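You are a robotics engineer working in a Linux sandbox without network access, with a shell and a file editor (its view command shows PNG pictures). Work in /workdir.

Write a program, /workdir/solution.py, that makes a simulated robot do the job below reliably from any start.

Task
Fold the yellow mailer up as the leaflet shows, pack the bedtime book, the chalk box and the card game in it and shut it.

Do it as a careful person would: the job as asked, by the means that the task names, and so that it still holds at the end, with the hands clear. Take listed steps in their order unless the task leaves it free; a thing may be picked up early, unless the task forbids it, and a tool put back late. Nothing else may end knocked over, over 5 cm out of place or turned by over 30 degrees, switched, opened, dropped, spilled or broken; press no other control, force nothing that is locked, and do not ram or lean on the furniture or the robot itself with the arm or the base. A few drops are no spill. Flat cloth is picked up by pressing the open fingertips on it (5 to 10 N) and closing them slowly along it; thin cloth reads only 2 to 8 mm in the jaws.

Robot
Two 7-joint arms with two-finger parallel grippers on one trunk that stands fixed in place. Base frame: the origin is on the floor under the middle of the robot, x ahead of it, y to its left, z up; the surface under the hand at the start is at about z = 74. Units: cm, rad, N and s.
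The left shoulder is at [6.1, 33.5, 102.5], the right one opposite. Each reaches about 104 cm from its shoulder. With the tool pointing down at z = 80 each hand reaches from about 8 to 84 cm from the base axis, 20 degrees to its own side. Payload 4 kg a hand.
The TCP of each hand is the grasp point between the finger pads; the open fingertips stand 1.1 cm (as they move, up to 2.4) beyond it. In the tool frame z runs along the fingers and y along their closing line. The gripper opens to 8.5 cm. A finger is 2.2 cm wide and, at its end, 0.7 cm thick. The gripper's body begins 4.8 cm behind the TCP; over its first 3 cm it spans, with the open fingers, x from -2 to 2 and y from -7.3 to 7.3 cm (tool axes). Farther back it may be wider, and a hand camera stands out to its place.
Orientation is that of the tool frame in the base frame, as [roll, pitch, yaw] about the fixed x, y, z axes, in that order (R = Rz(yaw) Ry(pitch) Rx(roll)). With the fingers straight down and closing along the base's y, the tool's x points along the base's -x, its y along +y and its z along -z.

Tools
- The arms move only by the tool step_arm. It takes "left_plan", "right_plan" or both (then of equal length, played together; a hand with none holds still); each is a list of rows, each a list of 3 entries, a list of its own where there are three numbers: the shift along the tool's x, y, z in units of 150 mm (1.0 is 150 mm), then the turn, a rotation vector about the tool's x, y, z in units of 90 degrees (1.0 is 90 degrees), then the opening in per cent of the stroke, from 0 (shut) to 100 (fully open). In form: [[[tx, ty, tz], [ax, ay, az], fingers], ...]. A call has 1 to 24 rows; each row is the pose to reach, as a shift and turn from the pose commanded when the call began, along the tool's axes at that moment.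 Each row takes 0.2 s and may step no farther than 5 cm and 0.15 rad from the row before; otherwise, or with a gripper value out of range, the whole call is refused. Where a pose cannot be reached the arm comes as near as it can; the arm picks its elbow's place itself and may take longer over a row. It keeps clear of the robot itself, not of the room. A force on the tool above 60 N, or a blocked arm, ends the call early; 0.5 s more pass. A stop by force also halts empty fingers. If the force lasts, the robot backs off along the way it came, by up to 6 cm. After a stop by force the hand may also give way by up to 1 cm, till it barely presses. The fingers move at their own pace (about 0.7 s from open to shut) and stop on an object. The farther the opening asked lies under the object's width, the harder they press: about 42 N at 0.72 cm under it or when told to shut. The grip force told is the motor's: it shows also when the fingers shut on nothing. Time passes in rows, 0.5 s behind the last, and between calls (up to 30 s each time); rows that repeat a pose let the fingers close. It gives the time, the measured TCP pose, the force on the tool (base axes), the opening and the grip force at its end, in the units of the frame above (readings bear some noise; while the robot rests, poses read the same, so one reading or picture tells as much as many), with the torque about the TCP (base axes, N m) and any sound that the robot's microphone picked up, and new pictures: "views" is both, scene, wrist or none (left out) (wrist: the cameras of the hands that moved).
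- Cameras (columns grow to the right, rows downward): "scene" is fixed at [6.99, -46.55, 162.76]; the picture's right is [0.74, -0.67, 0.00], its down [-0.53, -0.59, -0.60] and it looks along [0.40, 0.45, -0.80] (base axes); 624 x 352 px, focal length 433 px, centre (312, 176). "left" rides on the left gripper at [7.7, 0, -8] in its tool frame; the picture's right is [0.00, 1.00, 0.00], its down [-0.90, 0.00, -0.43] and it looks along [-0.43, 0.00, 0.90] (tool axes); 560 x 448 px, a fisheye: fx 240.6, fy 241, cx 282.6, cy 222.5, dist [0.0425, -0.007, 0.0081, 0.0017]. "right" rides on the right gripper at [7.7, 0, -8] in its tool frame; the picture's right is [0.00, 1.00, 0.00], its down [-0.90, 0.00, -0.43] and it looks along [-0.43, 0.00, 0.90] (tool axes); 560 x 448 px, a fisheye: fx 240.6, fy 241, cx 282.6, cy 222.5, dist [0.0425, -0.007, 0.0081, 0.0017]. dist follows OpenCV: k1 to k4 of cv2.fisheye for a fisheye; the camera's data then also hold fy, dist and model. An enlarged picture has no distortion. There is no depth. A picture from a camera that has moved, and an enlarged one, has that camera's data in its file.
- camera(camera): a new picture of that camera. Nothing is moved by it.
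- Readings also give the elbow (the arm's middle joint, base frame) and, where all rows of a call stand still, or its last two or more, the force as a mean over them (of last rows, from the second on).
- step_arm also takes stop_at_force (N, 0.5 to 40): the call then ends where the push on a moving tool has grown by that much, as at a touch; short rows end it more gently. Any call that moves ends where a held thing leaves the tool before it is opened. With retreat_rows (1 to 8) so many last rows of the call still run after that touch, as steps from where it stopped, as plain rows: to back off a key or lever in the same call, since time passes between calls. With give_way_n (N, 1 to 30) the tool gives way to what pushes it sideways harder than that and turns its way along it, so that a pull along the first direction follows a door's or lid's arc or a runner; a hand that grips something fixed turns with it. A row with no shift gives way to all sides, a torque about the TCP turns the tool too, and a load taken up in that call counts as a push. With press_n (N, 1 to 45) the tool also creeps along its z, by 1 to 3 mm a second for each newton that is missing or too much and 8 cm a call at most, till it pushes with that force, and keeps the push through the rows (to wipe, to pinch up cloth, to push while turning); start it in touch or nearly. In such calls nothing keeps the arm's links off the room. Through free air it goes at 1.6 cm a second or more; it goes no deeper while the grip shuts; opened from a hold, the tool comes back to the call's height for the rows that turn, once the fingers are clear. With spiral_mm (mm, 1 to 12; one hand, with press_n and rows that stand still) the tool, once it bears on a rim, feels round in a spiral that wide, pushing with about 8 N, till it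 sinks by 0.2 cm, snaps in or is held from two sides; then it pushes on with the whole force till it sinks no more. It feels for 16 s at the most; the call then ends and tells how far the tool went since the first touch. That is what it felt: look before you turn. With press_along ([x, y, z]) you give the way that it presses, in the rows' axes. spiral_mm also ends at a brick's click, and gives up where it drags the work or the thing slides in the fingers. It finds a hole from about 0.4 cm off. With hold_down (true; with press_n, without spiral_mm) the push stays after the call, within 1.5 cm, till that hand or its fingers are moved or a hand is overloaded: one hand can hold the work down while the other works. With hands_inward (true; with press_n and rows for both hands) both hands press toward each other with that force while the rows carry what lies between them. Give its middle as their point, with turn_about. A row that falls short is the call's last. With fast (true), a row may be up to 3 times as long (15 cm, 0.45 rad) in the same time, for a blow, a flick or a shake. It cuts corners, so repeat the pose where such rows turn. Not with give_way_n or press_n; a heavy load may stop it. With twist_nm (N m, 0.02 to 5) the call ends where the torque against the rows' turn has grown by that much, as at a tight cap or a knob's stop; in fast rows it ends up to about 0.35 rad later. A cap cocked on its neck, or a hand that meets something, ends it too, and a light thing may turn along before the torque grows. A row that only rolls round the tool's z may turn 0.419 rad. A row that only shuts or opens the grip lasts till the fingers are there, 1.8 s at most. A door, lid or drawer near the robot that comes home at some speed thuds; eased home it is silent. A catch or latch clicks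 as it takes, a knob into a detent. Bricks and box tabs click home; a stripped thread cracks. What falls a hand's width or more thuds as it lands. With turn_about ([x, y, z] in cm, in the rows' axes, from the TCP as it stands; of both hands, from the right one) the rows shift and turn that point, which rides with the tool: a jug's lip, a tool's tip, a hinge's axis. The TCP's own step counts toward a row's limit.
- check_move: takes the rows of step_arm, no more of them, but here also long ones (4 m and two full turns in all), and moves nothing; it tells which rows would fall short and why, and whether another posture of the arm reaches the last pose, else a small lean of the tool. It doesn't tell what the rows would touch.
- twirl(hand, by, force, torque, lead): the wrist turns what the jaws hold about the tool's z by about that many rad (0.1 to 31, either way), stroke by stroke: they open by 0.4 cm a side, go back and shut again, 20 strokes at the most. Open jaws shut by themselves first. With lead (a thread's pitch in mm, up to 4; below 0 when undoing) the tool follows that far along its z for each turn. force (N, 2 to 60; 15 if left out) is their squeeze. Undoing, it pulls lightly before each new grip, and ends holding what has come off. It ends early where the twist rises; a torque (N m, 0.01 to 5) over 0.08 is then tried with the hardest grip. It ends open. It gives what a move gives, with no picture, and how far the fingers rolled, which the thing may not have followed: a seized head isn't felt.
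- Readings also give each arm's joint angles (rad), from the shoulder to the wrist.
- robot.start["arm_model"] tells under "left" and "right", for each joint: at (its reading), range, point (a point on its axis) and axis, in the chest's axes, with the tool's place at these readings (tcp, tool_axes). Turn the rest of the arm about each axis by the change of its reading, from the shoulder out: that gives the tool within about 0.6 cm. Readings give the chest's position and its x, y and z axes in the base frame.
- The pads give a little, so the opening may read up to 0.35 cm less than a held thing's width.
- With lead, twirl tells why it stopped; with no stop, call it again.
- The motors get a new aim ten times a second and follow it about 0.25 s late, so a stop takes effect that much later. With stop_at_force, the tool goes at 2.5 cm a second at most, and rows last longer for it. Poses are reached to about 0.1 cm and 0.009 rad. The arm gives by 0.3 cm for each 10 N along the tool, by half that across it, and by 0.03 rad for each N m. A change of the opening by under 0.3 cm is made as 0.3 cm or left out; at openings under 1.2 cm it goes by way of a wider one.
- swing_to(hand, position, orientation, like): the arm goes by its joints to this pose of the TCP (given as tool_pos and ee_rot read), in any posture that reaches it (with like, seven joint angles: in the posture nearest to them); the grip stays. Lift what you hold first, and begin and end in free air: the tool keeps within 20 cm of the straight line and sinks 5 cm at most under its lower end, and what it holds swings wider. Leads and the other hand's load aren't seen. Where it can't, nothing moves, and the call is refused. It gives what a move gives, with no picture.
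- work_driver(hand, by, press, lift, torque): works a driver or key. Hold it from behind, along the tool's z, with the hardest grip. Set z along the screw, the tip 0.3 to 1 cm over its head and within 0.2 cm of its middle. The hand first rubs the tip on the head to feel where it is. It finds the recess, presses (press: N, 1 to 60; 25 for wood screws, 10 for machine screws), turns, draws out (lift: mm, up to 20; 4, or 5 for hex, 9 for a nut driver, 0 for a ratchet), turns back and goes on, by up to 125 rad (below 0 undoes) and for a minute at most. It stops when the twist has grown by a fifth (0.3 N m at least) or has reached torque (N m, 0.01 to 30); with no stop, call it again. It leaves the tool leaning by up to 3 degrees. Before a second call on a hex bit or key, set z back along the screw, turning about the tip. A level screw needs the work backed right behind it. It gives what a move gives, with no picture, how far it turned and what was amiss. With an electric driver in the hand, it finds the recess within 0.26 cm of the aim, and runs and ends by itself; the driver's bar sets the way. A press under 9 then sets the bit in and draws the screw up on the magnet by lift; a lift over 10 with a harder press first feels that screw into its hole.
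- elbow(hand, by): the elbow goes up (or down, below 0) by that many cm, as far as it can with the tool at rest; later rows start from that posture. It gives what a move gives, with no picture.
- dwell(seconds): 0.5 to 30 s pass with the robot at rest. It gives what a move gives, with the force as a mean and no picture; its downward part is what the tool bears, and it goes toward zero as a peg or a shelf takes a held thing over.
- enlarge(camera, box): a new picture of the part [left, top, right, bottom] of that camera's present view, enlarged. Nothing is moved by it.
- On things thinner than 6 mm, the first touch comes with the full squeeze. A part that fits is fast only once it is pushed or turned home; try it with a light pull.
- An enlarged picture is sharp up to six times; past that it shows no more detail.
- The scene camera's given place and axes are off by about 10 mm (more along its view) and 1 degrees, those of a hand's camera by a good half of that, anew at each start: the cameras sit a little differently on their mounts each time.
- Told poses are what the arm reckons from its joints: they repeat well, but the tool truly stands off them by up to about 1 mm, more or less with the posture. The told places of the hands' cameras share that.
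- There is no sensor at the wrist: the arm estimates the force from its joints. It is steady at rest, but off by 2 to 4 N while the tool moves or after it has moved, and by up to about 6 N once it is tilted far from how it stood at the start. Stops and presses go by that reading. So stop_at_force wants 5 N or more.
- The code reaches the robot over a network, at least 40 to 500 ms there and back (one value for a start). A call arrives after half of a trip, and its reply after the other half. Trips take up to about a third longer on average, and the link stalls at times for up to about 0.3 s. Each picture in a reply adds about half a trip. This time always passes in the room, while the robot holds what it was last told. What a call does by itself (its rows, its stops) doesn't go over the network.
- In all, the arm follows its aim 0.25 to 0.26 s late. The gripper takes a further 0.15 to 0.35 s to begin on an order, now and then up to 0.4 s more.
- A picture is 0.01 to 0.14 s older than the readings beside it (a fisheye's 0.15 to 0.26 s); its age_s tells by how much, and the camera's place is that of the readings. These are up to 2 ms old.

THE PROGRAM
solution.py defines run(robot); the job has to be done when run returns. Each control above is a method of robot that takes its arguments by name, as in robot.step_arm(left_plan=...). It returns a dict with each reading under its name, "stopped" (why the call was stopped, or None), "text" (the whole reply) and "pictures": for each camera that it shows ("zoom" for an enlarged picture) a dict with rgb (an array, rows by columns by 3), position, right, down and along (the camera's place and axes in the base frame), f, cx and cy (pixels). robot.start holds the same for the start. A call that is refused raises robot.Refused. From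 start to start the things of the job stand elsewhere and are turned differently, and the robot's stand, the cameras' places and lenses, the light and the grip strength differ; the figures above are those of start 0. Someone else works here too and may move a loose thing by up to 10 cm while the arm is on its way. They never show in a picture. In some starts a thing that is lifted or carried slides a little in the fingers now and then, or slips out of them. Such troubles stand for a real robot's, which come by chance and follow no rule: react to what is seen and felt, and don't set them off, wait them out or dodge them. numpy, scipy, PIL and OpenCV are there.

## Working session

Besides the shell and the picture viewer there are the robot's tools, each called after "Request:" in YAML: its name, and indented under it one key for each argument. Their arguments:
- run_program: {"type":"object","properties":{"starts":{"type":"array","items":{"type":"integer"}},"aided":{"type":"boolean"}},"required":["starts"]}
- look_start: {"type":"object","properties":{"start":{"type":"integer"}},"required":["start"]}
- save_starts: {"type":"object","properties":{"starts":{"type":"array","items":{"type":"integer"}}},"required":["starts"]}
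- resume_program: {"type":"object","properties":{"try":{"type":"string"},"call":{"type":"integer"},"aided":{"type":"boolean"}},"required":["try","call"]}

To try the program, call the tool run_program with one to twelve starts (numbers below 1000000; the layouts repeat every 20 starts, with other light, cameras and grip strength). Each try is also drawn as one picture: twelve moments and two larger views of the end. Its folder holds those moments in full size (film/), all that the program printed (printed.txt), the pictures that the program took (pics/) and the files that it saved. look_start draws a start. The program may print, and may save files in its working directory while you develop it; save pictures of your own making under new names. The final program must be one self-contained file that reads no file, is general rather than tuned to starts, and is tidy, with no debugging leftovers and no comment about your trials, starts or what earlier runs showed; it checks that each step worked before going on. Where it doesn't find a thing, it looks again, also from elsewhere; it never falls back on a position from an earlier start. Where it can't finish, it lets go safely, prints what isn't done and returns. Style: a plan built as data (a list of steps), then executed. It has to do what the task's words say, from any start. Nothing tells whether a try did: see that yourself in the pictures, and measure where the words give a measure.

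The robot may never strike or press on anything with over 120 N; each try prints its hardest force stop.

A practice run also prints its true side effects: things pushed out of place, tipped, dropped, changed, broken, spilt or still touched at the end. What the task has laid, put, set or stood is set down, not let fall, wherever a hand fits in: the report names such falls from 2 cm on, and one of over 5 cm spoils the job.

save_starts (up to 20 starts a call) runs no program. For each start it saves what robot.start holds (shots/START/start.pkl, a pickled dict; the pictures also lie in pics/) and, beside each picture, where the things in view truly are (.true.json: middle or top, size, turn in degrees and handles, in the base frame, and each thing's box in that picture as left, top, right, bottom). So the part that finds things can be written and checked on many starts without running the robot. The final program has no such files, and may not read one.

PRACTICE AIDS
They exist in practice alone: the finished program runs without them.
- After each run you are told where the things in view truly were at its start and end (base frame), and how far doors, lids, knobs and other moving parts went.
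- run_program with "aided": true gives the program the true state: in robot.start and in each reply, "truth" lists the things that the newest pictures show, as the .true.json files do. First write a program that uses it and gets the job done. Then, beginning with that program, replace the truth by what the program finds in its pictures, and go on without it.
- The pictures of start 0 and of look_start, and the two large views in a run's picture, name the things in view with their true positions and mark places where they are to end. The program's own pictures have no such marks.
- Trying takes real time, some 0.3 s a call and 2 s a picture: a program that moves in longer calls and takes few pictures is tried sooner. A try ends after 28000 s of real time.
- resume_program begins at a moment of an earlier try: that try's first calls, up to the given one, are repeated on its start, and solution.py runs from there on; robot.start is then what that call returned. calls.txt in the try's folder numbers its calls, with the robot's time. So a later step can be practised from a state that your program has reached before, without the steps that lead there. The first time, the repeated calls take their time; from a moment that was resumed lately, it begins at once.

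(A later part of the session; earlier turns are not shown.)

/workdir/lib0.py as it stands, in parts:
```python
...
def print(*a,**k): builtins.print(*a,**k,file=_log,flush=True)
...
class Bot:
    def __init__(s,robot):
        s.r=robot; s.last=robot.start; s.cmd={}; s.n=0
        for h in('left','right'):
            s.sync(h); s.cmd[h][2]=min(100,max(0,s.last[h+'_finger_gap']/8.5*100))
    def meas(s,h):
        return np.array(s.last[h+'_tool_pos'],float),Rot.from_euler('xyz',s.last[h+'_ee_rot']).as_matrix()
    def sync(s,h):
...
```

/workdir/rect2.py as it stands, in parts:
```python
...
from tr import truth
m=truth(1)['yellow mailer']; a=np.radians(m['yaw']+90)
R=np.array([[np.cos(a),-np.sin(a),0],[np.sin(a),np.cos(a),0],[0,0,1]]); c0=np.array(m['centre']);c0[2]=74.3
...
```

```bash
mkdir -p /workdir/src && cd /workdir && cat > src/p1_core.py <<'E'
"""Fold the yellow mailer as its leaflet shows, pack the three gifts and shut it."""
from collections import namedtuple

import cv2
import numpy as np
from scipy.optimize import least_squares
from scipy.spatial.transform import Rotation

HANDS = {1: "left", -1: "right"}  # a side is +1 (left) or -1 (right)
LEFT, RIGHT = 1, -1
OPEN = 8.5
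UP = np.array([0.0, 0.0, 1.0])


class Failed(Exception):
    """A step did not come out as it should."""


# ---------------------------------------------------------------- geometry

def vec(*values):
    return np.array(values, float)


def unit(v):
    return np.asarray(v, float) / np.linalg.norm(v)


def cos(degrees):
    return np.cos(np.radians(degrees))


def sin(degrees):
    return np.sin(np.radians(degrees))


def turn(axis, degrees):
    return cv2.Rodrigues(unit(axis) * np.radians(degrees))[0]


def tool_axes(wrist, camera):
    """Orientation of a hand whose wrist and camera lie in these directions from its fingers."""
    z = -unit(wrist)
    x = unit(camera - z * (z @ camera))
    return np.column_stack([x, np.cross(z, x), z])


def tip_reach(gap):
    """How far the fingertips stand beyond the TCP: they swing on links as the jaws open."""
    return np.sqrt(5.715 ** 2 - (gap / 2 - 0.55) ** 2) - 3.27


# ---------------------------------------------------------------- arms

Way = namedtuple("Way", "pos rot gap step")  # a TCP pose, the jaws' gap, cm per row to get there


def tip_way(point, rot, gap, step=4.0, finger=None):
    """Put the fingertips' middle at a point, or the pad of the finger that lies toward `finger`."""
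    side = 0.0 if finger is None else np.sign(rot[:, 1] @ finger)
    return Way(point - rot @ vec(0, side * gap / 2, tip_reach(gap)), rot, gap, step)


class Arms:
    """Moves the hands through waypoints and keeps their latest readings."""

    def __init__(self, robot):
        self.robot = robot
        self.last = robot.start
        self.aim = {}
        for side in HANDS:
            self.resync(side, min(self.gap(side), OPEN))

    def read(self, side, name):
        return np.array(self.last[f"{HANDS[side]}_{name}"], float)

    def gap(self, side):
        return float(self.read(side, "finger_gap"))

    def resync(self, side, gap):
        rot = Rotation.from_euler("xyz", self.read(side, "ee_rot")).as_matrix()
        self.aim[side] = Way(self.read(side, "tool_pos"), rot, gap, 4.0)

    def rows(self, side, ways):
        rows, at = [], self.aim[side]
        for way in ways:
            twist = Rotation.from_matrix(at.rot.T @ way.rot).as_rotvec()
            count = max(1, int(np.ceil(np.linalg.norm(way.pos - at.pos) / way.step - 1e-6)),
                        int(np.ceil(np.linalg.norm(twist) / 0.14)))
            for share in np.arange(1, count + 1) / count:
                rows.append(way._replace(pos=at.pos + share * (way.pos - at.pos),
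                                         rot=at.rot @ Rotation.from_rotvec(share * twist).as_matrix()))
            at = way
        return rows

    def move(self, paths, views=None, **options):
        """Play {side: waypoints} together. Returns False if the robot stopped short."""
        plans = {side: self.rows(side, ways) for side, ways in paths.items() if ways}
        length = max(len(rows) for rows in plans.values())
        for first in range(0, length, 24):
            call = dict(options)
            for side, rows in plans.items():
                part = (rows + [rows[-1]] * (length - len(rows)))[first:first + 24]
                at = self.aim[side]
                call[f"{HANDS[side]}_plan"] = [
                    [(at.rot.T @ (row.pos - at.pos) / 15).tolist(),
                     (Rotation.from_matrix(at.rot.T @ row.rot).as_rotvec() / (np.pi / 2)).tolist(),
                     float(np.clip(100 * row.gap / OPEN, 0, 100))] for row in part]
                self.aim[side] = part[-1]
            if views and first + 24 >= length:
                call["views"] = views
            self.last = self.robot.step_arm(**call)
            short = [side for side in plans
                     if self.last["stopped"] or f"{HANDS[side]} hand out of reach" in self.last["text"]]
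            for side in short:
                self.resync(side, self.aim[side].gap)
            if short:
                return False
        return True

    def go(self, side, *ways, **options):
        self.together({side: ways}, **options)

    def together(self, paths, **options):
        if not self.move(paths, **options):
            raise Failed(self.last["stopped"] or "a pose was out of reach")

    def jaws(self, side, gap):
        self.go(side, self.aim[side]._replace(gap=gap))

    def shifted(self, side, shift, step=4.0):
        return self.aim[side]._replace(pos=self.aim[side].pos + shift, step=step)
E
cat > src/p2_model.py <<'E'


# ---------------------------------------------------------------- the mailer

# The mailer's frame: origin under the middle of its base, u toward the lid, v to the left, z up.
# A panel hangs on its parent by a crease through `hinge` and lies flat in the direction `out`.
Panel = namedtuple("Panel", "parent hinge out outline")
CARD = 0.3


def mirrored(half):
    return half + [(u, -v) for u, v in reversed(half)]


def blank():
    panels = {
        "base": Panel(None, (0, 0), (1, 0), mirrored([(-6.15, 9.83), (6.15, 9.83)])),
        "front": Panel("base", (-6.15, 0), (-1, 0), mirrored([(-13.4, 9.5), (-6.15, 9.5)])),
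        "back": Panel("base", (6.15, 0), (1, 0), mirrored([(6.15, 9.5), (13.45, 9.5)])),
        "lid": Panel("back", (13.45, 0), (1, 0), mirrored([(13.45, 8.7), (25.39, 8.7)])),
        "tuck": Panel("lid", (25.39, 0), (1, 0),
                      mirrored([(25.39, 8.25), (30.3, 8.25), (31.6, 7.75), (32.2, 6.4)])),
    }
    ear = [(6.45, 9.5), (6.45, 15.13), (11.9, 15.13), (13.15, 12.7), (13.15, 9.5)]
    wing = [(13.75, 8.7), (13.95, 10.2), (14.7, 11.8), (16.3, 13.55), (18.5, 15.0), (22.4, 15.0),
            (24.8, 8.7)]
    for side, hand in HANDS.items():
        for name, parent, hinge, outline in [
            ("front ear", "front", (-6.15, 9.5), [(-u, v) for u, v in ear]),
            ("back ear", "back", (6.15, 9.5), ear),
            ("wing", "lid", (13.45, 8.7), wing),
            ("outer", "base", (0, 9.83), [(-6.25, 9.83), (-6.25, 17.12), (6.25, 17.12), (6.25, 9.83)]),
            ("top", f"{hand} outer", (0, 17.12), [(-5.9, 17.12), (-5.9, 17.82), (5.9, 17.82), (5.9, 17.12)]),
            ("inner", f"{hand} top", (0, 17.82), [(-5.9, 17.82), (-5.65, 24.92), (5.65, 24.92), (5.9, 17.82)]),
        ]:
            panels[f"{hand} {name}"] = Panel(parent, (hinge[0], side * hinge[1]), (0, side),
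                                             [(u, side * v) for u, v in outline])
    return panels


PANELS = blank()


class Crease(namedtuple("Crease", "point out up")):
    """A crease in the room: its flap points along `out` when flat and along `up` at 90 degrees."""

    def toward(self, angle):
        return self.out * cos(angle) + self.up * sin(angle)

    def at(self, angle, radius, behind=0.0):
        """A point of the flap at this angle, or `behind` its outer face."""
        return self.point + self.toward(angle) * radius + self.toward(angle - 90) * behind

    def moved(self, shift):
        return self._replace(point=self.point + shift)


class Mailer:
    """Where the mailer lies and how far each crease is folded (degrees)."""

    def __init__(self, origin, yaw, angles=()):
        self.origin, self.yaw = np.array(origin, float), yaw
        self.angles = dict.fromkeys(PANELS, 0.0)
        self.angles.update(angles)

    @property
    def rot(self):
        return turn(UP, self.yaw)

    def along(self, u, v, z):
        return self.rot @ vec(u, v, z)

    def at(self, u, v, z):
        return self.origin + self.along(u, v, z)

    def folded(self, angles):
        return Mailer(self.origin, self.yaw, {**self.angles, **angles})

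    def frames(self):
        """For each panel, the rotation and shift that take its flat points (u, v, 0) into the room."""
        frames = {"base": (self.rot, self.origin + UP * CARD / 2)}
        for name, panel in PANELS.items():
            if panel.parent:
                rot, shift = frames[panel.parent]
                fold = turn((panel.out[1], -panel.out[0], 0), self.angles[name])
                hinge = vec(*panel.hinge, 0)
                frames[name] = (rot @ fold, shift + rot @ (hinge - fold @ hinge))
        return frames

    def crease(self, name):
        panel = PANELS[name]
        rot, shift = self.frames()[panel.parent]
        return Crease(rot @ vec(*panel.hinge, 0) + shift, rot @ vec(*panel.out, 0), rot[:, 2])
E
cat > mock.py <<'E'
"""local physics mock (dev only)"""
import numpy as np, mujoco, pickle, copy
from scipy.spatial.transform import Rotation as Rot
from PIL import Image
import cv2
exec(open('src/p1_core.py').read()+open('src/p2_model.py').read())
LONG={'front':'front wall','back':'back wall','lid':'lid','tuck':'tuck flap'}
for h in('left','right'):
    for a,b in {'front ear':'front ear','back ear':'back ear','wing':'lid wing','outer':'outer wall','top':'wall top','inner':'inner wall'}.items(): LONG[h+' '+a]=h+' '+b
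S=lambda v:' '.join('%.6f'%x for x in np.ravel(v))
AM=pickle.load(open('shots/0/start.pkl','rb'))['arm_model']
def fk(h,q):
    m=AM[h]; R=np.eye(3); t=np.zeros(3); ax=[]; pt=[]
    for a,p,q0,qq in zip(m['axis'],m['point'],m['at'],q):
        a=np.array(a); p=np.array(p); ax.append(R@a); pt.append(R@p+t+[0,0,102.5])
        F=cv2.Rodrigues(a/np.linalg.norm(a)*(qq-q0))[0]; t=t+R@(p-F@p); R=R@F
    return R@m['tcp']+t+[0,0,102.5],R@np.array(m['tool_axes']).T,np.array(ax),np.array(pt)
def ik(h,q,p,R):
    lo,hi=np.array(AM[h]['range']).T
    for it in range(25):
        P,Q,ax,pt=fk(h,q); e=np.r_[p-P,30*Rot.from_matrix(R@Q.T).as_rotvec()]
        if np.linalg.norm(e)<0.03 and it>1: break
        J=np.vstack([np.cross(ax,P-pt).T,30*ax.T]); w=np.ones(7)
        x=(2*q-lo-hi)/(hi-lo); g=-0.06*x**7+0.0004*np.r_[np.cross(ax,pt[3]-pt)[:3,2],0,0,0,0]
        if it>1: g=g*0
        for k in range(3):
            Jw=J*w; dq=g*w+Jw.T@np.linalg.solve(Jw@Jw.T+np.eye(6),e-Jw@g)
            bad=((q+dq<lo)|(q+dq>hi))&(w>0)
            if not bad.any(): break
            w[bad]=0
        q=np.clip(q+dq*min(1,0.3/np.abs(dq).max()),lo,hi)
    return q,np.linalg.norm(e)
class Mock:
    class Refused(Exception): pass
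    def __init__(s,c=(43,26),yaw=0,k=0.95,set_=0.565,mu=1.0,mut=0.4,muc=0.35,err=(0,0,0),useik=True,items=False):
        s.err=err; s.set=set_; s.useik=useik; meshes=[]; s.len={}
        def mesh(name,pts): meshes.append('<mesh name="%s" vertex="%s"/>'%(name,S(np.array(pts)/100)))
        def body(n):
            p=PANELS[n]; h=np.array(p.hinge,float); o=np.array(p.outline,float)-h
            ph=np.array(PANELS[p.parent].hinge,float) if p.parent else None
            out=np.array(p.out,float); ax=np.array([out[1],-out[0]])
            if p.parent:
                root=abs(o@out)<1e-6; L=np.ptp(o[root]@ax); o[root]+=out*0.16
            for m,q in PANELS.items():
                if q.parent==n:
                    oo=np.array(q.out,float); on=abs((o+h-q.hinge)@oo)<1e-6; o[on]-=oo*0.16
            if len(o)==4 and 'inner' not in n: g='type="box" pos="%s" size="%s"'%(S(np.r_[o.mean(0),0]/100),S(np.r_[np.ptp(o,axis=0)/2,0.145]/100))
            else: mesh(n,[(*x,z) for x in o for z in(-.145,.145)]); g='type="mesh" mesh="%s"'%n
            x='<body name="%s" pos="%s" %s>'%(n,S((np.r_[h-ph,0] if p.parent else np.r_[c,74.15])/100),'' if p.parent else 'euler="0 0 %f"'%np.radians(yaw))
            if p.parent:
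                kk=k*L/100
                x+='<joint name="%s" axis="%s" stiffness="%f" frictionloss="%f" damping="%f" armature="%g" range="-1.6 3.1" solreffriction="0.004 1" solimpfriction="0.999 0.999 0.001"/>'%(n,S(np.r_[ax,0]),kk,kk*np.radians(10),kk*0.03,kk*4e-4)
            else: x+='<freejoint name="base"/>'
            x+='<geom name="%s" %s density="200" friction="%f" contype="1" conaffinity="7"/>'%(n,g,muc)
            return x+''.join(body(m) for m,q in PANELS.items() if q.parent==n)+'</body>'
        def box(n,x,y,z,ct,fr=0.5):
            b=np.array([x,y,z],float); return '<geom name="%s" type="box" pos="%s" size="%s" friction="%f" mass="0.02" contype="%d" conaffinity="%d"/>'%(n,S(b.mean(1)/100),S(abs(b[:,1]-b[:,0])/200),fr,ct,7-ct)
        def grip(h,ct):
            x='<body name="%s" gravcomp="1"><inertial pos="0 0 0" mass="1" diaginertia=".01 .01 .01"/>'%h
            for i in range(3): x+='<joint name="%s%d" type="slide" axis="%s" stiffness="%d" damping="70"/>'%(h,i,S(np.eye(3)[i]),(1600,1600,2400)[i])
            x+='<joint name="%sb" type="ball" stiffness="33" damping="1"/>'%h
            x+=box(h+' palm',(-3.75,3.75),(-4.25,4.25),(-13.8,-6.3),ct)+box(h+' cam',(5.5,10.5),(-2.3,2.3),(-11.5,-6.8),ct)+box(h+' plug',(-5.5,0),(-2,2),(-13.5,-9.5),ct)+box(h+' vis',(0,7.5),(-4.5,4.5),(-18,-14.5),ct)
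            x+='<geom name="%s wrist" type="capsule" fromto="0 0 -0.18 0 0 -0.31" size="0.047" mass="0.01" contype="%d" conaffinity="%d"/>'%(h,ct,7-ct)
            for sg,f in((1,'a'),(-1,'b')):
                n=h+f
                x+=box(n+' link',(-2,2),(-.5,.5),(-2.4,2.4),ct)
                mesh(n,[(a*w,sg*y,z) for a in(-1,1) for w,y,z in((1.1,.3,-3.75),(1.1,1.3,-3.75),(1.4,.3,-5.3),(1.4,2.6,-5.3))])
                x+='<body name="%s" gravcomp="1"><joint name="%sy" type="slide" axis="0 %d 0" damping="150" armature="1"/><joint name="%sz" type="slide" axis="0 0 1" stiffness="50000" damping="300" armature="1"/>'%(n,n,sg,n)
                x+=box(n+' pad',(-1.1,1.1),(0,sg*.75),(-3.75,0),ct,mu)+box(n+' step',(-.8,.8),(sg*.7,sg*1.3),(-3.75,-.5),ct,mu)
                x+='<geom name="%s fol" type="mesh" mesh="%s" mass="0.01" friction="0.8" contype="%d" conaffinity="%d"/></body>'%(n,n,ct,7-ct)
            return x+'</body>'
        B=body('base')+grip('left',2)+grip('right',4)
        if items: B+='<body pos="%s"><freejoint/><geom name="stack" type="box" size=".046 .028 .024" mass="0.15" contype="1" conaffinity="7"/></body>'%S(np.r_[c[0]+.4,c[1],76.75]/100)
        xml='''<mujoco><compiler angle="radian"/><option timestep="0.001" integrator="implicitfast" cone="elliptic" impratio="10"><flag midphase="disable"/></option>
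        <default><geom solref="0.003 1" solimp="0.99 0.999 0.0005"/></default><asset>%s</asset><worldbody><geom name="table" type="plane" size="2 2 .1" pos="0 0 .74" friction="%f" contype="1" conaffinity="7"/>%s</worldbody>
        <equality><joint joint1="leftay" joint2="leftby" solref="0.003 1"/><joint joint1="rightay" joint2="rightby" solref="0.003 1"/></equality>
        <actuator>%s</actuator></mujoco>'''%(''.join(meshes),mut,B,''.join('<position joint="%s" kp="20000" forcerange="-42 42"/>'%j for j in('leftay','leftby','rightay','rightby')))
        s.m=mujoco.MjModel.from_xml_string(xml); s.d=mujoco.MjData(s.m)
        s.names=[n for n in PANELS if n!='base']; s.qa=np.array([s.m.joint(n).qposadr[0] for n in s.names]); s.lock=set()
        R0=np.diag([-1.,1,-1]); s.cmd={'left':[np.array([53.2,11.15,97.5]),R0,100],'right':[np.array([52.35,-34.5,98.5]),R0,100]}
        s.g={h:8.5 for h in s.cmd}; s.q={h:np.array(AM[h]['at']) for h in s.cmd}; s.gq={h:[8.5]*25 for h in s.cmd}
        s.ids={h:dict(t=s.m.joint(h+'0').qposadr[0],y=[s.m.joint(h+f+'y').qposadr[0] for f in'ab'],l=[s.m.geom(h+f+' link').id for f in'ab']) for h in s.cmd}
        for h in s.cmd:
            for l in s.ids[h]['l']: s.m.geom_sameframe[l]=0
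            s.d.qpos[s.ids[h]['y']]=0.0425; s.aim(h,*s.cmd[h]); t=s.ids[h]['t']; s.d.qpos[t:t+7]=s.m.qpos_spring[t:t+7]
        s.frames=[]; s.touch={}; s.warn={}; s.peak={'left':0,'right':0}
        for i in range(20): s.tick()
        s.start=s.reply()
    def preset(s,ang,refs={}):
        for n,a in ang.items():
            i=s.m.joint(n).qposadr[0]; s.d.qpos[i]=np.radians(a); s.m.qpos_spring[i]=np.radians(refs.get(n,max(0,a-10)))
        for i in range(30): s.tick()
        s.start=s.reply()
    def aim(s,h,p,R,g,quat=None):
        I=s.ids[h]; t=I['t']; s.m.qpos_spring[t:t+3]=p/100; s.m.qpos_spring[t+3:t+7]=np.roll(Rot.from_matrix(R).as_quat(),1) if quat is None else quat
        s.gq[h].append(g*.085); gg=s.gq[h].pop(0); s.g[h]+=min(.12,max(-.12,gg-s.g[h])); i=0 if h=='left' else 2; s.d.ctrl[i:i+2]=s.g[h]/200
        gap=max(0,s.d.qpos[I['y'][0]]*200); e=tip_reach(gap)
        if abs(gap-I.get('gap',-1))>0.01:
          I['gap']=gap
          for sg,y,l in zip((1,-1),I['y'],I['l']):
            s.m.qpos_spring[y+1]=e/100; a=np.array([gap/2+2.1,e-5.1]); b=np.array([5.5+gap*.12,-6.6-gap*.22]); mid=(a+b)/2; an=np.arctan2(b[0]-a[0],a[1]-b[1])*sg
            s.m.geom_pos[l]=[0,sg*mid[0]/100,mid[1]/100]; s.m.geom_quat[l]=[np.cos(an/2),np.sin(an/2),0,0]
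    def ang(s): return dict(zip(s.names,np.degrees(s.d.qpos[s.qa])))
    def tick(s):
        mujoco.mj_step(s.m,s.d,10); q=s.d.qpos[s.qa]; r=s.m.qpos_spring[s.qa]
        s.m.qpos_spring[s.qa]=np.minimum(np.maximum(r,s.set*q-.314),q+.716)
    def note(s):
        f=np.zeros(6)
        for i,c in enumerate(s.d.contact):
            a,b=sorted([s.m.geom(g).name for g in c.geom],key=lambda n:n in PANELS or n=='table')
            if 'table' in(a,b) and (a in PANELS or b in PANELS): continue
            mujoco.mj_contactForce(s.m,s.d,i,f)
            if f[0]>0.1: s.touch[a,b]=max(s.touch.get((a,b),0),f[0])
        A=s.ang()
        for h in s.cmd:
            s.peak[h]=max(s.peak[h],np.linalg.norm(s.force(h)))
            if h not in s.lock and A[h+' top']+A[h+' inner']>160:
                M=Mailer((0,0,0),0,A); R,t=M.frames()[h+' inner']; sg=1 if h=='left' else -1
                if abs((R@[0,sg*24.92,0]+t)[1]*sg-9.1)<0.3:
                    s.lock.add(h); s.sound='click'
                    for n in('outer','top','inner'): j=s.m.joint(h+' '+n); j.range[:]=np.radians([88.5,91.5])
        s.frames.append((s.d.qpos.copy(),s.m.geom_pos.copy(),s.m.geom_quat.copy()))
    def force(s,h):
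        v=s.m.joint(h+'0').dofadr[0]; return s.d.qfrc_constraint[v:v+3].copy()
    def reply(s,text='',stopped=None):
        r=dict(clock=s.d.time,text=text,stopped=stopped,pictures={})
        for h in s.cmd:
            b=s.d.body(h); r[h+'_tool_pos']=b.xpos*100; r[h+'_ee_rot']=Rot.from_matrix(b.xmat.reshape(3,3)).as_euler('xyz'); r[h+'_force']=s.force(h).round(1).tolist()
            r[h+'_finger_gap']=round(s.d.qpos[s.ids[h]['y']].sum()*100,2); r[h+'_joint angles']=s.q[h].round(2).tolist(); r[h+'_elbow']=fk(h,s.q[h])[3][3].round(1).tolist()
        b=s.d.body('base'); R=b.xmat.reshape(3,3)
        r['truth']=[dict(name='yellow mailer',centre=(b.xpos*100+[s.err[0],s.err[1],0]).round(1).tolist(),yaw=round(np.degrees(np.arctan2(R[1,0],R[0,0]))-90+s.err[2],1),tilt=round(np.degrees(np.arccos(min(1,R[2,2])))))]+[dict(name='yellow mailer '+LONG[n],now=round(a)) for n,a in s.ang().items()]
        return r
    def camera(s,camera): return s.reply()
    def step_arm(s,left_plan=None,right_plan=None,views=None,stop_at_force=None,**kw):
        P={h:p for h,p in(('left',left_plan),('right',right_plan)) if p}; c0=copy.deepcopy(s.cmd); n=len(list(P.values())[0]); s.sound=''; stopped=None
        f0={h:s.force(h) for h in P}
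        for i in range(n+2):
            prev=copy.deepcopy(s.cmd); T=20
            for h,p in P.items():
                if i<n and not stopped:
                    t,a,g=p[i]; s.cmd[h]=[c0[h][0]+c0[h][1]@t*15,c0[h][1]@Rot.from_rotvec(np.array(a)*np.pi/2).as_matrix(),g]
                    if s.useik:
                        s.q[h],e=ik(h,s.q[h],*s.cmd[h][:2]); lo,hi=np.array(AM[h]['range']).T; mg=np.minimum(s.q[h]-lo,hi-s.q[h]); mg[3]=min(mg[3],(s.q[h][3]-.3)/2)
                        if e>0.3: s.warn[h+' UNREACHED']=round(max(e,s.warn.get(h+' UNREACHED',0)),1)
                        for j in np.where(mg<0.12)[0]: s.warn['%s j%d'%(h,j+1)]=round(s.q[h][j],2)
                    if g!=prev[h][2] and np.allclose(s.cmd[h][0],prev[h][0],atol=1e-3): T=int(35+abs(g-prev[h][2])*.7)
            qs={h:[np.roll(Rot.from_matrix(x[h][1]).as_quat(),1) for x in(prev,s.cmd)] for h in s.cmd}
            for k in range(1,T+1):
                for h in s.cmd:
                    a,b=qs[h]; q=a*(1-k/T)+b*np.sign(a@b)*k/T
                    s.aim(h,prev[h][0]+(s.cmd[h][0]-prev[h][0])*k/T,None,s.cmd[h][2],q/np.linalg.norm(q))
                s.tick()
            s.note()
            if stop_at_force and any(np.linalg.norm(s.force(h)-f0[h])>stop_at_force for h in P): stopped='force'
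            if any(np.linalg.norm(s.force(h))>60 for h in P): stopped='force 60'
        return s.reply('sound: '+s.sound if s.sound else '',stopped)
    def render(s,fr,az=200,el=30,dist=70,at=None,size=(400,300),fov=36):
        d=mujoco.MjData(s.m); keep=s.m.geom_pos.copy(),s.m.geom_quat.copy(); d.qpos[:],s.m.geom_pos[:],s.m.geom_quat[:]=fr; mujoco.mj_kinematics(s.m,d)
        W,H=size; at=d.body('base').xpos*100+(at if at is not None else [0,0,7]); v=vec(cos(az)*cos(el),sin(az)*cos(el),sin(el)); eye=at+v*dist
        r=unit(np.cross(-v,UP)); dn=np.cross(-v,r); f=H/2/np.tan(np.radians(fov/2)); C=np.array([r,dn,-v])
        im=np.full((H,W,3),205,np.uint8); zb=np.zeros((H,W)); X,Y=np.meshgrid((np.arange(W)-W/2)/f,(np.arange(H)-H/2)/f); idb=np.zeros((H,W),int)
        from scipy.spatial import ConvexHull
        for g in range(1,s.m.ngeom):
            t=s.m.geom_type[g]; z=s.m.geom_size[g]
            if t==7: k=s.m.geom_dataid[g]; V=s.m.mesh_vert[s.m.mesh_vertadr[k]:][:s.m.mesh_vertnum[k]]
            elif t==6: V=np.array([[a,b,c] for a in(-1,1) for b in(-1,1) for c in(-1,1)])*z
            else: V=np.array([[z[0]*cos(a),z[0]*sin(a),c*(z[1]+z[0]*.8)] for a in range(0,360,45) for c in(-1,1)])
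            V=((V@d.geom_xmat[g].reshape(3,3).T+d.geom_xpos[g])*100-eye)@C.T
            if V[:,2].min()<3: continue
            hull=ConvexHull(V); n=s.m.geom(g).name; col=np.array((250,150,40) if 'ear' in n else (240,195,30) if n in PANELS else (90,160,90) if n[0]=='l' else (100,110,200))
            for sx,e in zip(hull.simplices,hull.equations):
                if e[3]<=0: continue
                px=V[sx,:2]/V[sx,2:]*f+[W/2,H/2]; x0,y0=np.clip(px.min(0).astype(int),0,[W,H]); x1,y1=np.clip(px.max(0).astype(int)+2,0,[W,H])
                if x1<=x0 or y1<=y0: continue
                mk=np.zeros((y1-y0,x1-x0),np.uint8); cv2.fillConvexPoly(mk,((px-[x0,y0])*16).astype(np.int32),1,8,4); sl=np.s_[y0:y1,x0:x1]
                iz=np.minimum(-(e[0]*X[sl]+e[1]*Y[sl]+e[2])/e[3],1/V[sx,2].min()); w=(mk>0)&(iz>zb[sl]); zb[sl][w]=iz[w]; im[sl][w]=col*(.55+.45*abs(e[:3]@unit((.4,.6,.7)))); idb[sl][w]=g
        im[1:,1:][(idb[1:,1:]!=idb[:-1,1:])|(idb[1:,1:]!=idb[1:,:-1])]//=3
        s.m.geom_pos[:],s.m.geom_quat[:]=keep
        return im
    def film(s,name,i0=0,i1=None,n=12,cols=4,**kw):
        idx=np.linspace(i0,(i1 or len(s.frames))-1,n).astype(int); ims=[]
        for i in idx:
            im=s.render(s.frames[i],**kw); cv2.putText(im,str(i),(3,14),0,.5,(0,0,0)); ims.append(im)
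        Image.fromarray(np.vstack([np.hstack(ims[i:i+cols]) for i in range(0,n,cols)])).save(name)
    def report(s):
        t=' '.join('%s/%s=%.0f'%(a.replace('left','L').replace('right','R'),b.replace('left','L').replace('right','R'),f) for (a,b),f in s.touch.items()); w=s.warn
        s.touch={}; s.warn={}; return '#%d %s %s'%(len(s.frames),t,w or '')
E
python3 -c "
import time,mock
t=time.time(); m=mock.Mock(); print(time.time()-t)
m.preset({'front':90,'back':88,'left front ear':90,'left back ear':60})
t=time.time(); r=m.step_arm(left_plan=[[[0,0,0.02*i],[0,0,0],0] for i in range(20)]); print(time.time()-t,r['clock'],r['left_tool_pos'],m.report(),m.ang())
m.film('pics/m.png',n=2,cols=2)
"
```

```text
0.025795459747314453
0.24684762954711914 5.750000000000255 [53.2        11.15       91.80000004] #22   {'front': np.float64(89.7615170157284), 'back': np.float64(87.29336805854625), 'lid': np.float64(-0.00565458772407489), 'tuck': np.float64(-0.0008806690415393253), 'left front ear': np.float64(89.74454952178438), 'left back ear': np.float64(59.73993879435261), 'left wing': np.float64(-0.0005039115925692827), 'left outer': np.float64(0.00011220796988946471), 'left top': np.float64(-0.00025872652130085944), 'left inner': np.float64(8.23298365039118e-05), 'right front ear': np.float64(-2.3839415211160342e-05), 'right back ear': np.float64(-0.0005738087403968276), 'right wing': np.float64(-0.0005073316043261396), 'right outer': np.float64(0.00011784471080838984), 'right top': np.float64(-0.00026264107201049705), 'right inner': np.float64(8.291831268403143e-05)}
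```

View /workdir/pics/m.png

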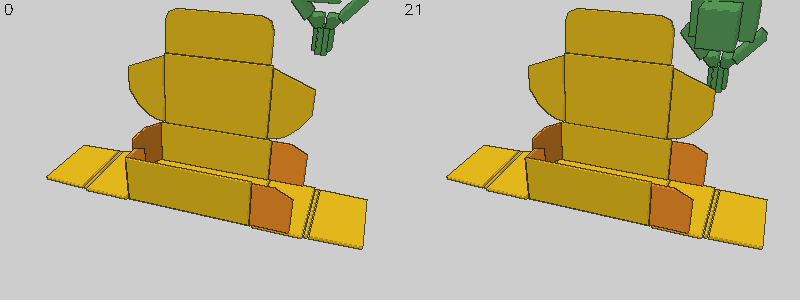

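```bash
cd /workdir && cat > src/p4_fold.py <<'E'


# ---------------------------------------------------------------- hand movements

class Job:
    """The robot, what it knows of the mailer, and the small moves that the steps are made of."""

    def __init__(self, robot):
        self.arms = Arms(robot)
        self.eyes = Eyes(robot, self.arms)
        self.box = None

    def axes(self, wrist, camera):
        return tool_axes(self.box.along(*wrist), self.box.along(*camera))

    def tip(self, place, rot, gap, step=4.0, finger=None):
        return tip_way(self.box.at(*place), rot, gap, step, finger and self.box.along(*finger))

    def parked(self, side):
        """Beside and above the mailer, out of every flap's way, with the camera on it."""
        return self.tip((-3, 24 * side, 18), self.axes((0, side * 0.7, 1), (0, -side, 0)), 3.5)

    def withdrawn(self, side, distance, step=2.0):
        return self.arms.shifted(side, -distance * self.arms.aim[side].rot[:, 2], step)

    def press(self, side, u, v, gap, lean):
        """Pin the blank to the table with both fingertips."""
        rot = self.axes((0, side * sin(lean), cos(lean)), (0, -side, 0))
        touch = CARD + 1.1 * sin(lean)
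        near = self.tip((u, v, touch + 1), rot, gap, 2.0)
        return [near._replace(pos=near.pos - 8 * rot[:, 2], step=4.0), near,
                self.tip((u, v, touch - 1.3), rot, gap, 0.6)]

    def let_up(self, side):
        up = self.arms.shifted(side, 2.3 * UP, 1.0)
        return [up, up._replace(pos=up.pos - 8 * up.rot[:, 2], step=3.0)]

    def lift_edge(self, side, crease, length, camera, angle=70):
        """Raise a flap that lies flat: one pad bears on its edge and takes it along by friction."""
        rot = tool_axes(crease.toward(82), self.box.along(*camera))

        def pad(angle, radius, height, step):
            return tip_way(crease.at(angle, radius) + (height - CARD / 2) * UP, rot, 3.5, step, crease.out)

        self.arms.go(side, pad(0, length + 0.9, 7, 4.0), pad(0, length + 0.9, 0.8, 2.5),
                     pad(0, length + 0.9, -0.2, 0.5), pad(0, length - 0.55, -0.2, 0.4))
        self.arms.go(side, pad(5, length - 0.55, -0.2, 0.35), pad(10, length - 0.55, -0.2, 0.35),
                     *[pad(a, length - 0.55 + 0.003 * a, -0.2, 1.5) for a in np.linspace(18, angle, 7)],
                     pad(angle - 25, length + 0.3, -0.2, 1.5), pad(25, length + 2, -0.2, 2.0))


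def behind(crease, angle, radius, rot, step=1.5):
    """Shut fingers, turned as given, with their tip touching the flap's outer face."""
    normal = crease.toward(angle - 90) @ rot
    corners = vec((1.1, 0.75, 0), (0.8, 1.3, -0.5))
    stand_off = max(corners[:, :2] @ abs(normal[:2]) - corners[:, 2] * normal[2])
    return tip_way(crease.at(angle, radius, stand_off + CARD / 2), rot, 0.0, step)


def raise_back(job):
    arms, box = job.arms, job.box
    arms.go(LEFT, *job.press(LEFT, 9.6, 3, 3.5, 30))
    job.lift_edge(RIGHT, box.crease("right back ear").moved(box.along(3.2, 0, 0)), 5.63, (1, 0, 0))
    arms.go(LEFT, *job.let_up(LEFT), *job.press(LEFT, 0, 17.5, OPEN, 50))

    def on_ear(wall, ear, gap, back=0.0, step=2.0):
        rise = box.crease("back").toward(wall)
        crease = box.folded({"back": wall}).crease("right back ear").moved(3.3 * rise)
        wrist = crease.toward(ear) * cos(24) + rise * sin(24)
        return tip_way(crease.at(ear, 3.0) + back * wrist, tool_axes(wrist, rise), gap, step)

    arms.go(RIGHT, on_ear(0, 42, 2.8, 6), on_ear(0, 42, 2.8, 0, 1.0))
    arms.jaws(RIGHT, 0)
    arms.go(RIGHT, on_ear(0, 42, 0), *[on_ear(a, np.interp(a, (0, 20, 80), (42, 38, 0)), 0) for a in range(8, 121, 8)])
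    arms.go(RIGHT, *[on_ear(a, 0, 0) for a in range(112, 63, -8)])
    arms.jaws(RIGHT, 2.5)
    arms.go(RIGHT, job.withdrawn(RIGHT, 6))
    crease = box.crease("back")

    def pushing(angle, v):
        wrist = (np.interp(angle, (55, 100, 150), (0.45, 0.45, 0.2)), -1, np.interp(angle, (55, 90, 150), (0.2, 0.35, 1.2)))
        return behind(crease.moved(box.along(0, v, 0)), angle, 5.5, job.axes(wrist, (0, 1, 1)))

    arms.go(RIGHT, pushing(48, -19), pushing(48, -8), *[pushing(a, -8) for a in range(55, 176, 10)])
    arms.go(RIGHT, *[pushing(a, -8) for a in range(165, 74, -10)], pushing(70, -20))
    arms.together({LEFT: job.let_up(LEFT) + [job.parked(LEFT)], RIGHT: [job.parked(RIGHT)]})
E
cat > src/dev.py <<'E'


# ---------------------------------------------------------------- DEV
import builtins
np.set_printoptions(precision=1,suppress=True,linewidth=200)
if 'LOCAL' not in globals():
    _log=open('log.txt','w')
    def print(*a,**k): builtins.print(*a,**k,file=_log,flush=True)
def _short(n): return n.replace('yellow mailer ','').replace('lid wing','wing').replace('wall top','top').replace(' wall','').replace(' flap','')
_T={}
def truth_update(r):
    for x in r.get('truth') or []: _T[x['name']]=x
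    return {x['name']:x for x in r.get('truth') or []}
def truth_box():
    m=_T['yellow mailer']
    return Mailer((*m['centre'][:2],74.0),(m['yaw']+90+90)%180-90,{_short(k):x['now'] for k,x in _T.items() if 'now' in x and k.startswith('yellow')})
def box_text(b):
    return '(%.1f %.1f %.1f) '%(*b.origin[:2],b.yaw)+' '.join('%s=%d'%(''.join(w[0] for w in k.split()),round(v)) for k,v in b.angles.items() if abs(v)>1.5)
_prev={}
class Spy:
    def __init__(s,r): s.r=r; s.n=0; s.start=r.start; s.Refused=r.Refused; truth_update(r.start)
    def __getattr__(s,name):
        def call(**k):
            import sys
            r=getattr(s.r,name)(**k); s.n+=1; t=truth_update(r)
            if name=='step_arm':
                f=sys._getframe(1)
                while f.f_code.co_name in('move','go','together','jaws'): f=f.f_back
                now={''.join(w[0] for w in _short(k).split()):x['now'] for k,x in t.items() if 'now' in x}
                ch=' '.join('%s=%d'%(k,v) for k,v in now.items() if abs(v-_prev.get(k,0))>1.5)
                _prev.update({k:v for k,v in now.items() if abs(v-_prev.get(k,0))>1.5}); m=t.get('yellow mailer')
                extra=[l for l in r['text'].split('\n') if l and not l.startswith(('left_','right_','chest','clock')) and 'joints allow' not in l]
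                print('[%d] %s:%d t%.0f'%(s.n,f.f_code.co_name,f.f_lineno-f.f_code.co_firstlineno,r['clock']),*['%s%s g%.1f'%(h[0].upper(),np.round(r[h+'_force']).astype(int),r[h+'_finger_gap']) for h in('left','right') if h+'_plan' in k],
                      '(%.1f %.1f %.1f %d t%d)'%(*m['centre'][:2],m['centre'][2]-74.1,m['yaw']+90,m['tilt']) if m else '',ch,extra or '',s.r.report() if hasattr(s.r,'report') and 'LOCAL' in globals() else '')
            return r
        return call
class TruthEyes:
    def __init__(s,robot,arms): s.robot=robot
def tlook(job):
    job.arms.robot.camera(camera='left'); job.box=truth_box(); print('LOOK',box_text(job.box))
E
cat > loc.py <<'E'
import mock,numpy as np
LOCAL=1
def load():
    g={'LOCAL':1}
    exec(compile(''.join(open('src/'+f).read() for f in('p1_core.py','p2_model.py','p4_fold.py','dev.py')),'sol','exec'),g); g['Eyes']=g['TruthEyes']; return g
def begin(preset={},refs={},quiet=False,**kw):
    g=load(); m=mock.Mock(**kw); 
    if quiet: g['print']=lambda *a,**k:None
    job=g['Job'](g['Spy'](m)); job.box=g['truth_box']()
    pr=g.get('print'); g['print']=lambda *a,**k:None
    job.arms.together({s:[job.parked(s)] for s in(1,-1)})
    m.preset(preset,refs); job.look=lambda:g['tlook'](job); job.look(); job.arms.jaws(1,3.5); m.frames=[]
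    g['print']=pr or print
    return g,m,job
E
cat > t1.py <<'E'
from loc import *
g,m,job=begin()
try: g['raise_back'](job)
except g['Failed'] as e: print('FAIL',e)
job.look()
m.film('pics/m.png',n=16,az=215,el=25,dist=85)
E
time python3 t1.py
```

```text
[4] raise_back:2 t7 L[ 0  0 30] g3.5 (43.0 26.0 0.0 0 t0)   #16 La pad/back=8 Lb pad/back=8 
[5] lift_edge:7 t12 R[ 0 -8  6] g3.5 (43.0 26.0 0.0 0 t0)   #39 La pad/back=8 Lb pad/back=8 Ra pad/table=5 Ra pad/R back ear=4 
[6] lift_edge:9 t15 R[0 0 0] g3.5 (43.0 26.0 0.0 0 t0) rbe=28  #56 Ra pad/table=1 La pad/back=8 Lb pad/back=8 Ra pad/R back ear=6 
[7] raise_back:4 t19 L[ 0  0 30] g8.5 (43.0 26.0 0.0 0 t0)   #77 La pad/back=3 Lb pad/back=3 La pad/L inner=8 Lb pad/L inner=8 
[8] raise_back:12 t22 R[  9 -27   4] g2.9 (42.5 27.0 0.0 0 t0) lt=-2 li=2 rbe=9  #91 La pad/L inner=9 Lb pad/L inner=8 Ra pad/R back ear=29 
[9] raise_back:13 t23 R[  9 -32  14] g0.2 (42.5 27.2 0.0 0 t0) rbe=23  #94 Ra pad/R back ear=42 Rb pad/R back ear=14 La pad/L inner=8 Lb pad/L inner=8 
[10] raise_back:14 t28 R[ 1 -1  0] g0.0 (42.3 27.0 0.1 -1 t1) lt=0 rbe=51  #120 Ra pad/R back ear=39 Rb pad/R back ear=12 La pad/L inner=8 Lb pad/L inner=22 La pad/L top=19 
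[11] raise_back:14 t29 R[ 1 -2  1] g0.0 (42.5 27.0 0.0 0 t0) rbe=33  #124 La pad/L top=8 Lb pad/L top=6 Lb pad/L inner=8 Ra step/R back ear=2 
[12] raise_back:15 t31 R[-5 -6  2] g-0.0 (43.6 26.8 0.1 2 t0) li=0 rbe=23  #133 Ra step/R back ear=8 La pad/L top=6 Lb pad/L top=16 Lb pad/L inner=8 La pad/L inner=18 Ra pad/R back ear=8 
[13] raise_back:16 t32 R[-7 -5  2] g2.5 (44.2 26.8 0.1 4 t0) rbe=16  #136 Ra pad/R back ear=7 Lb pad/L top=24 La pad/L inner=24 Ra step/R back ear=4 
[14] raise_back:17 t33 R[0 0 0] g2.5 (43.4 26.4 0.2 1 t0) lo=-2 rbe=9  #141 Lb pad/L top=17 La pad/L inner=20 
[15] raise_back:24 t38 R[0 0 0] g0.0 (43.2 26.4 0.2 0 t0)   #167 Lb pad/L top=11 La pad/L inner=15 Lb pad/L inner=8 R plug/table=11 La pad/L top=4 
[16] raise_back:25 t42 R[0 0 0] g0.0 (43.1 26.4 0.2 0 t0)   #188 La pad/L top=4 Lb pad/L top=7 La pad/L inner=13 Lb pad/L inner=9 
[17] raise_back:26 t45 L[0 0 0] g3.5 R[0 0 0] g3.5 (43.0 26.4 0.2 0 t0)   #200 La pad/L top=1 Lb pad/L top=3 La pad/L inner=6 Lb pad/L inner=5 
LOOK (43.0 26.4 0.2) rbe=10
real	0m8.109s
user	0m8.056s
sys	0m0.118s
```

View /workdir/pics/m.png

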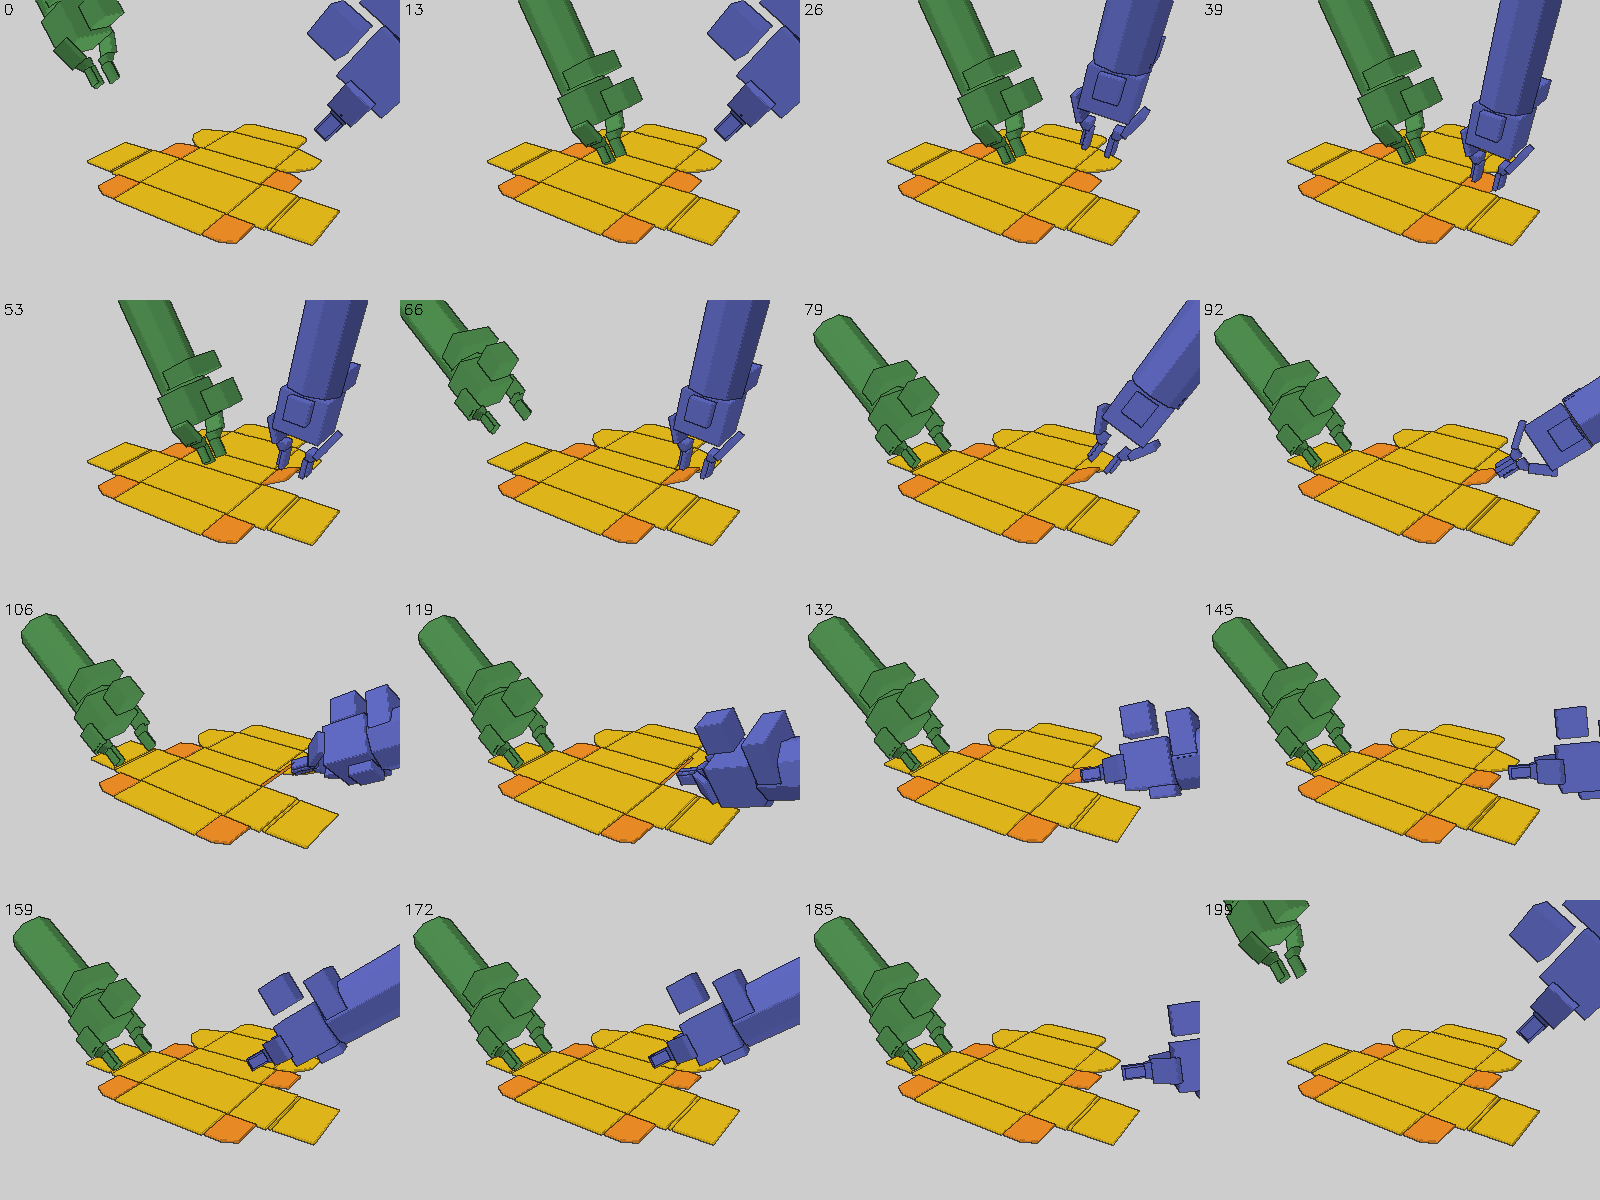

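```bash
cd /workdir && python3 - <<'E'
s=open('src/p4_fold.py').read()
s=s.replace('''        self.arms.go(side, pad(5, length - 0.55, -0.2, 0.35), pad(10, length - 0.55, -0.2, 0.35),
                     *[pad(a, length - 0.55 + 0.003 * a, -0.2, 1.5) for a in np.linspace(18, angle, 7)],
                     pad(angle - 25, length + 0.3, -0.2, 1.5), pad(25, length + 2, -0.2, 2.0))
''','''        self.arms.go(side, pad(5, length - 0.55, -0.2, 0.35), pad(10, length - 0.55, -0.2, 0.35),
                     *[pad(a, length - 0.55 + 0.003 * a, -0.2, 1.5) for a in np.linspace(18, angle, 7)])
        return pad
''')
s=s.replace('''5.63, (1, 0, 0))
    arms.go(LEFT, *job.let_up(LEFT), *job.press(LEFT, 0, 17.5, OPEN, 50))
''','''5.63, (1, 0, 0), 60)
''')
s=s.replace('''    arms.go(RIGHT, on_ear(0, 42, 2.8, 6), on_ear(0, 42, 2.8, 0, 1.0))
    arms.jaws(RIGHT, 0)
    arms.go(RIGHT, on_ear(0, 42, 0), *[on_ear(a, np.interp(a, (0, 20, 80), (42, 38, 0)), 0)''','''    arms.go(RIGHT, on_ear(0, 55, 3.5, 1.2, 1.0), on_ear(0, 55, 3.5, 0, 1.0))
    arms.jaws(RIGHT, 0)
    arms.go(LEFT, *job.let_up(LEFT), *job.press(LEFT, 0, 17.5, OPEN, 50))
    arms.go(RIGHT, *[on_ear(a, np.interp(a, (0, 20, 80), (55, 42, 0)), 0)''')
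s=s.replace("(0.2, 0.35, 1.2)","(0.26, 0.35, 1.2)")
open('src/p4_fold.py','w').write(s)
s=open('mock.py').read().replace('size=(400,300)','size=(320,250)'); open('mock.py','w').write(s)
E
sed -i 's/n=16/n=12,i0=50/' t1.py; python3 t1.py
```

```text
[4] raise_back:2 t7 L[ 0  0 30] g3.5 (43.0 26.0 0.0 0 t0)   #16 La pad/back=8 Lb pad/back=8 
[5] lift_edge:7 t12 R[ 0 -8  6] g3.5 (43.0 26.0 0.0 0 t0)   #39 La pad/back=8 Lb pad/back=8 Ra pad/table=5 Ra pad/R back ear=4 
[6] lift_edge:9 t14 R[ 0 -8 10] g3.5 (43.0 26.0 0.0 0 t0) rbe=56  #52 Ra pad/table=1 La pad/back=8 Lb pad/back=8 Ra pad/R back ear=6 
[7] raise_back:11 t16 R[  2 -23   6] g3.6 (43.0 26.9 0.0 0 t0) rbe=14  #61 La pad/back=18 Lb pad/back=12 Ra pad/R back ear=33 
[8] raise_back:12 t17 R[  1 -29  15] g0.2 (42.9 27.5 0.0 0 t0) rbe=28  #64 La pad/back=9 Lb pad/back=8 Ra pad/R back ear=39 Rb pad/R back ear=12 
[9] raise_back:13 t21 L[ 0  0 31] g8.5 (42.7 29.6 0.0 1 t0) rbe=20  #85 Ra pad/R back ear=20 Rb pad/R back ear=13 La pad/L outer=8 Lb pad/L outer=8 
[10] raise_back:14 t27 R[0 0 0] g0.0 (42.7 29.6 0.0 1 t0)   #111 La pad/L outer=8 Lb pad/L outer=8 
[11] raise_back:14 t27 R[0 0 0] g0.0 (42.7 29.6 0.0 1 t0)   #114 La pad/L outer=8 Lb pad/L outer=8 
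[12] raise_back:15 t29 R[0 0 0] g0.0 (42.7 29.6 0.0 1 t0)   #123 La pad/L outer=8 Lb pad/L outer=8 
[13] raise_back:16 t30 R[0 0 0] g2.5 (42.7 29.6 0.0 1 t0)   #126 La pad/L outer=8 Lb pad/L outer=8 
[14] raise_back:17 t31 R[0 0 0] g2.5 (42.7 29.6 0.0 1 t0)   #131 La pad/L outer=8 Lb pad/L outer=8 
[15] raise_back:24 t36 R[0 0 0] g-0.0 (42.1 30.6 0.0 0 t0) rbe=22  #157 La pad/L outer=18 Lb pad/L outer=12 Ra pad/R back ear=28 
[16] raise_back:25 t40 R[0 0 0] g-0.0 (42.1 30.6 0.0 0 t0)   #178 La pad/L outer=8 Lb pad/L outer=8 
[17] raise_back:26 t43 L[0 0 0] g3.5 R[0 0 0] g3.5 (42.3 30.2 0.0 0 t0)   #190 La pad/L outer=1 Lb pad/L outer=1 
LOOK (42.3 30.2 0.3) rbe=22
```

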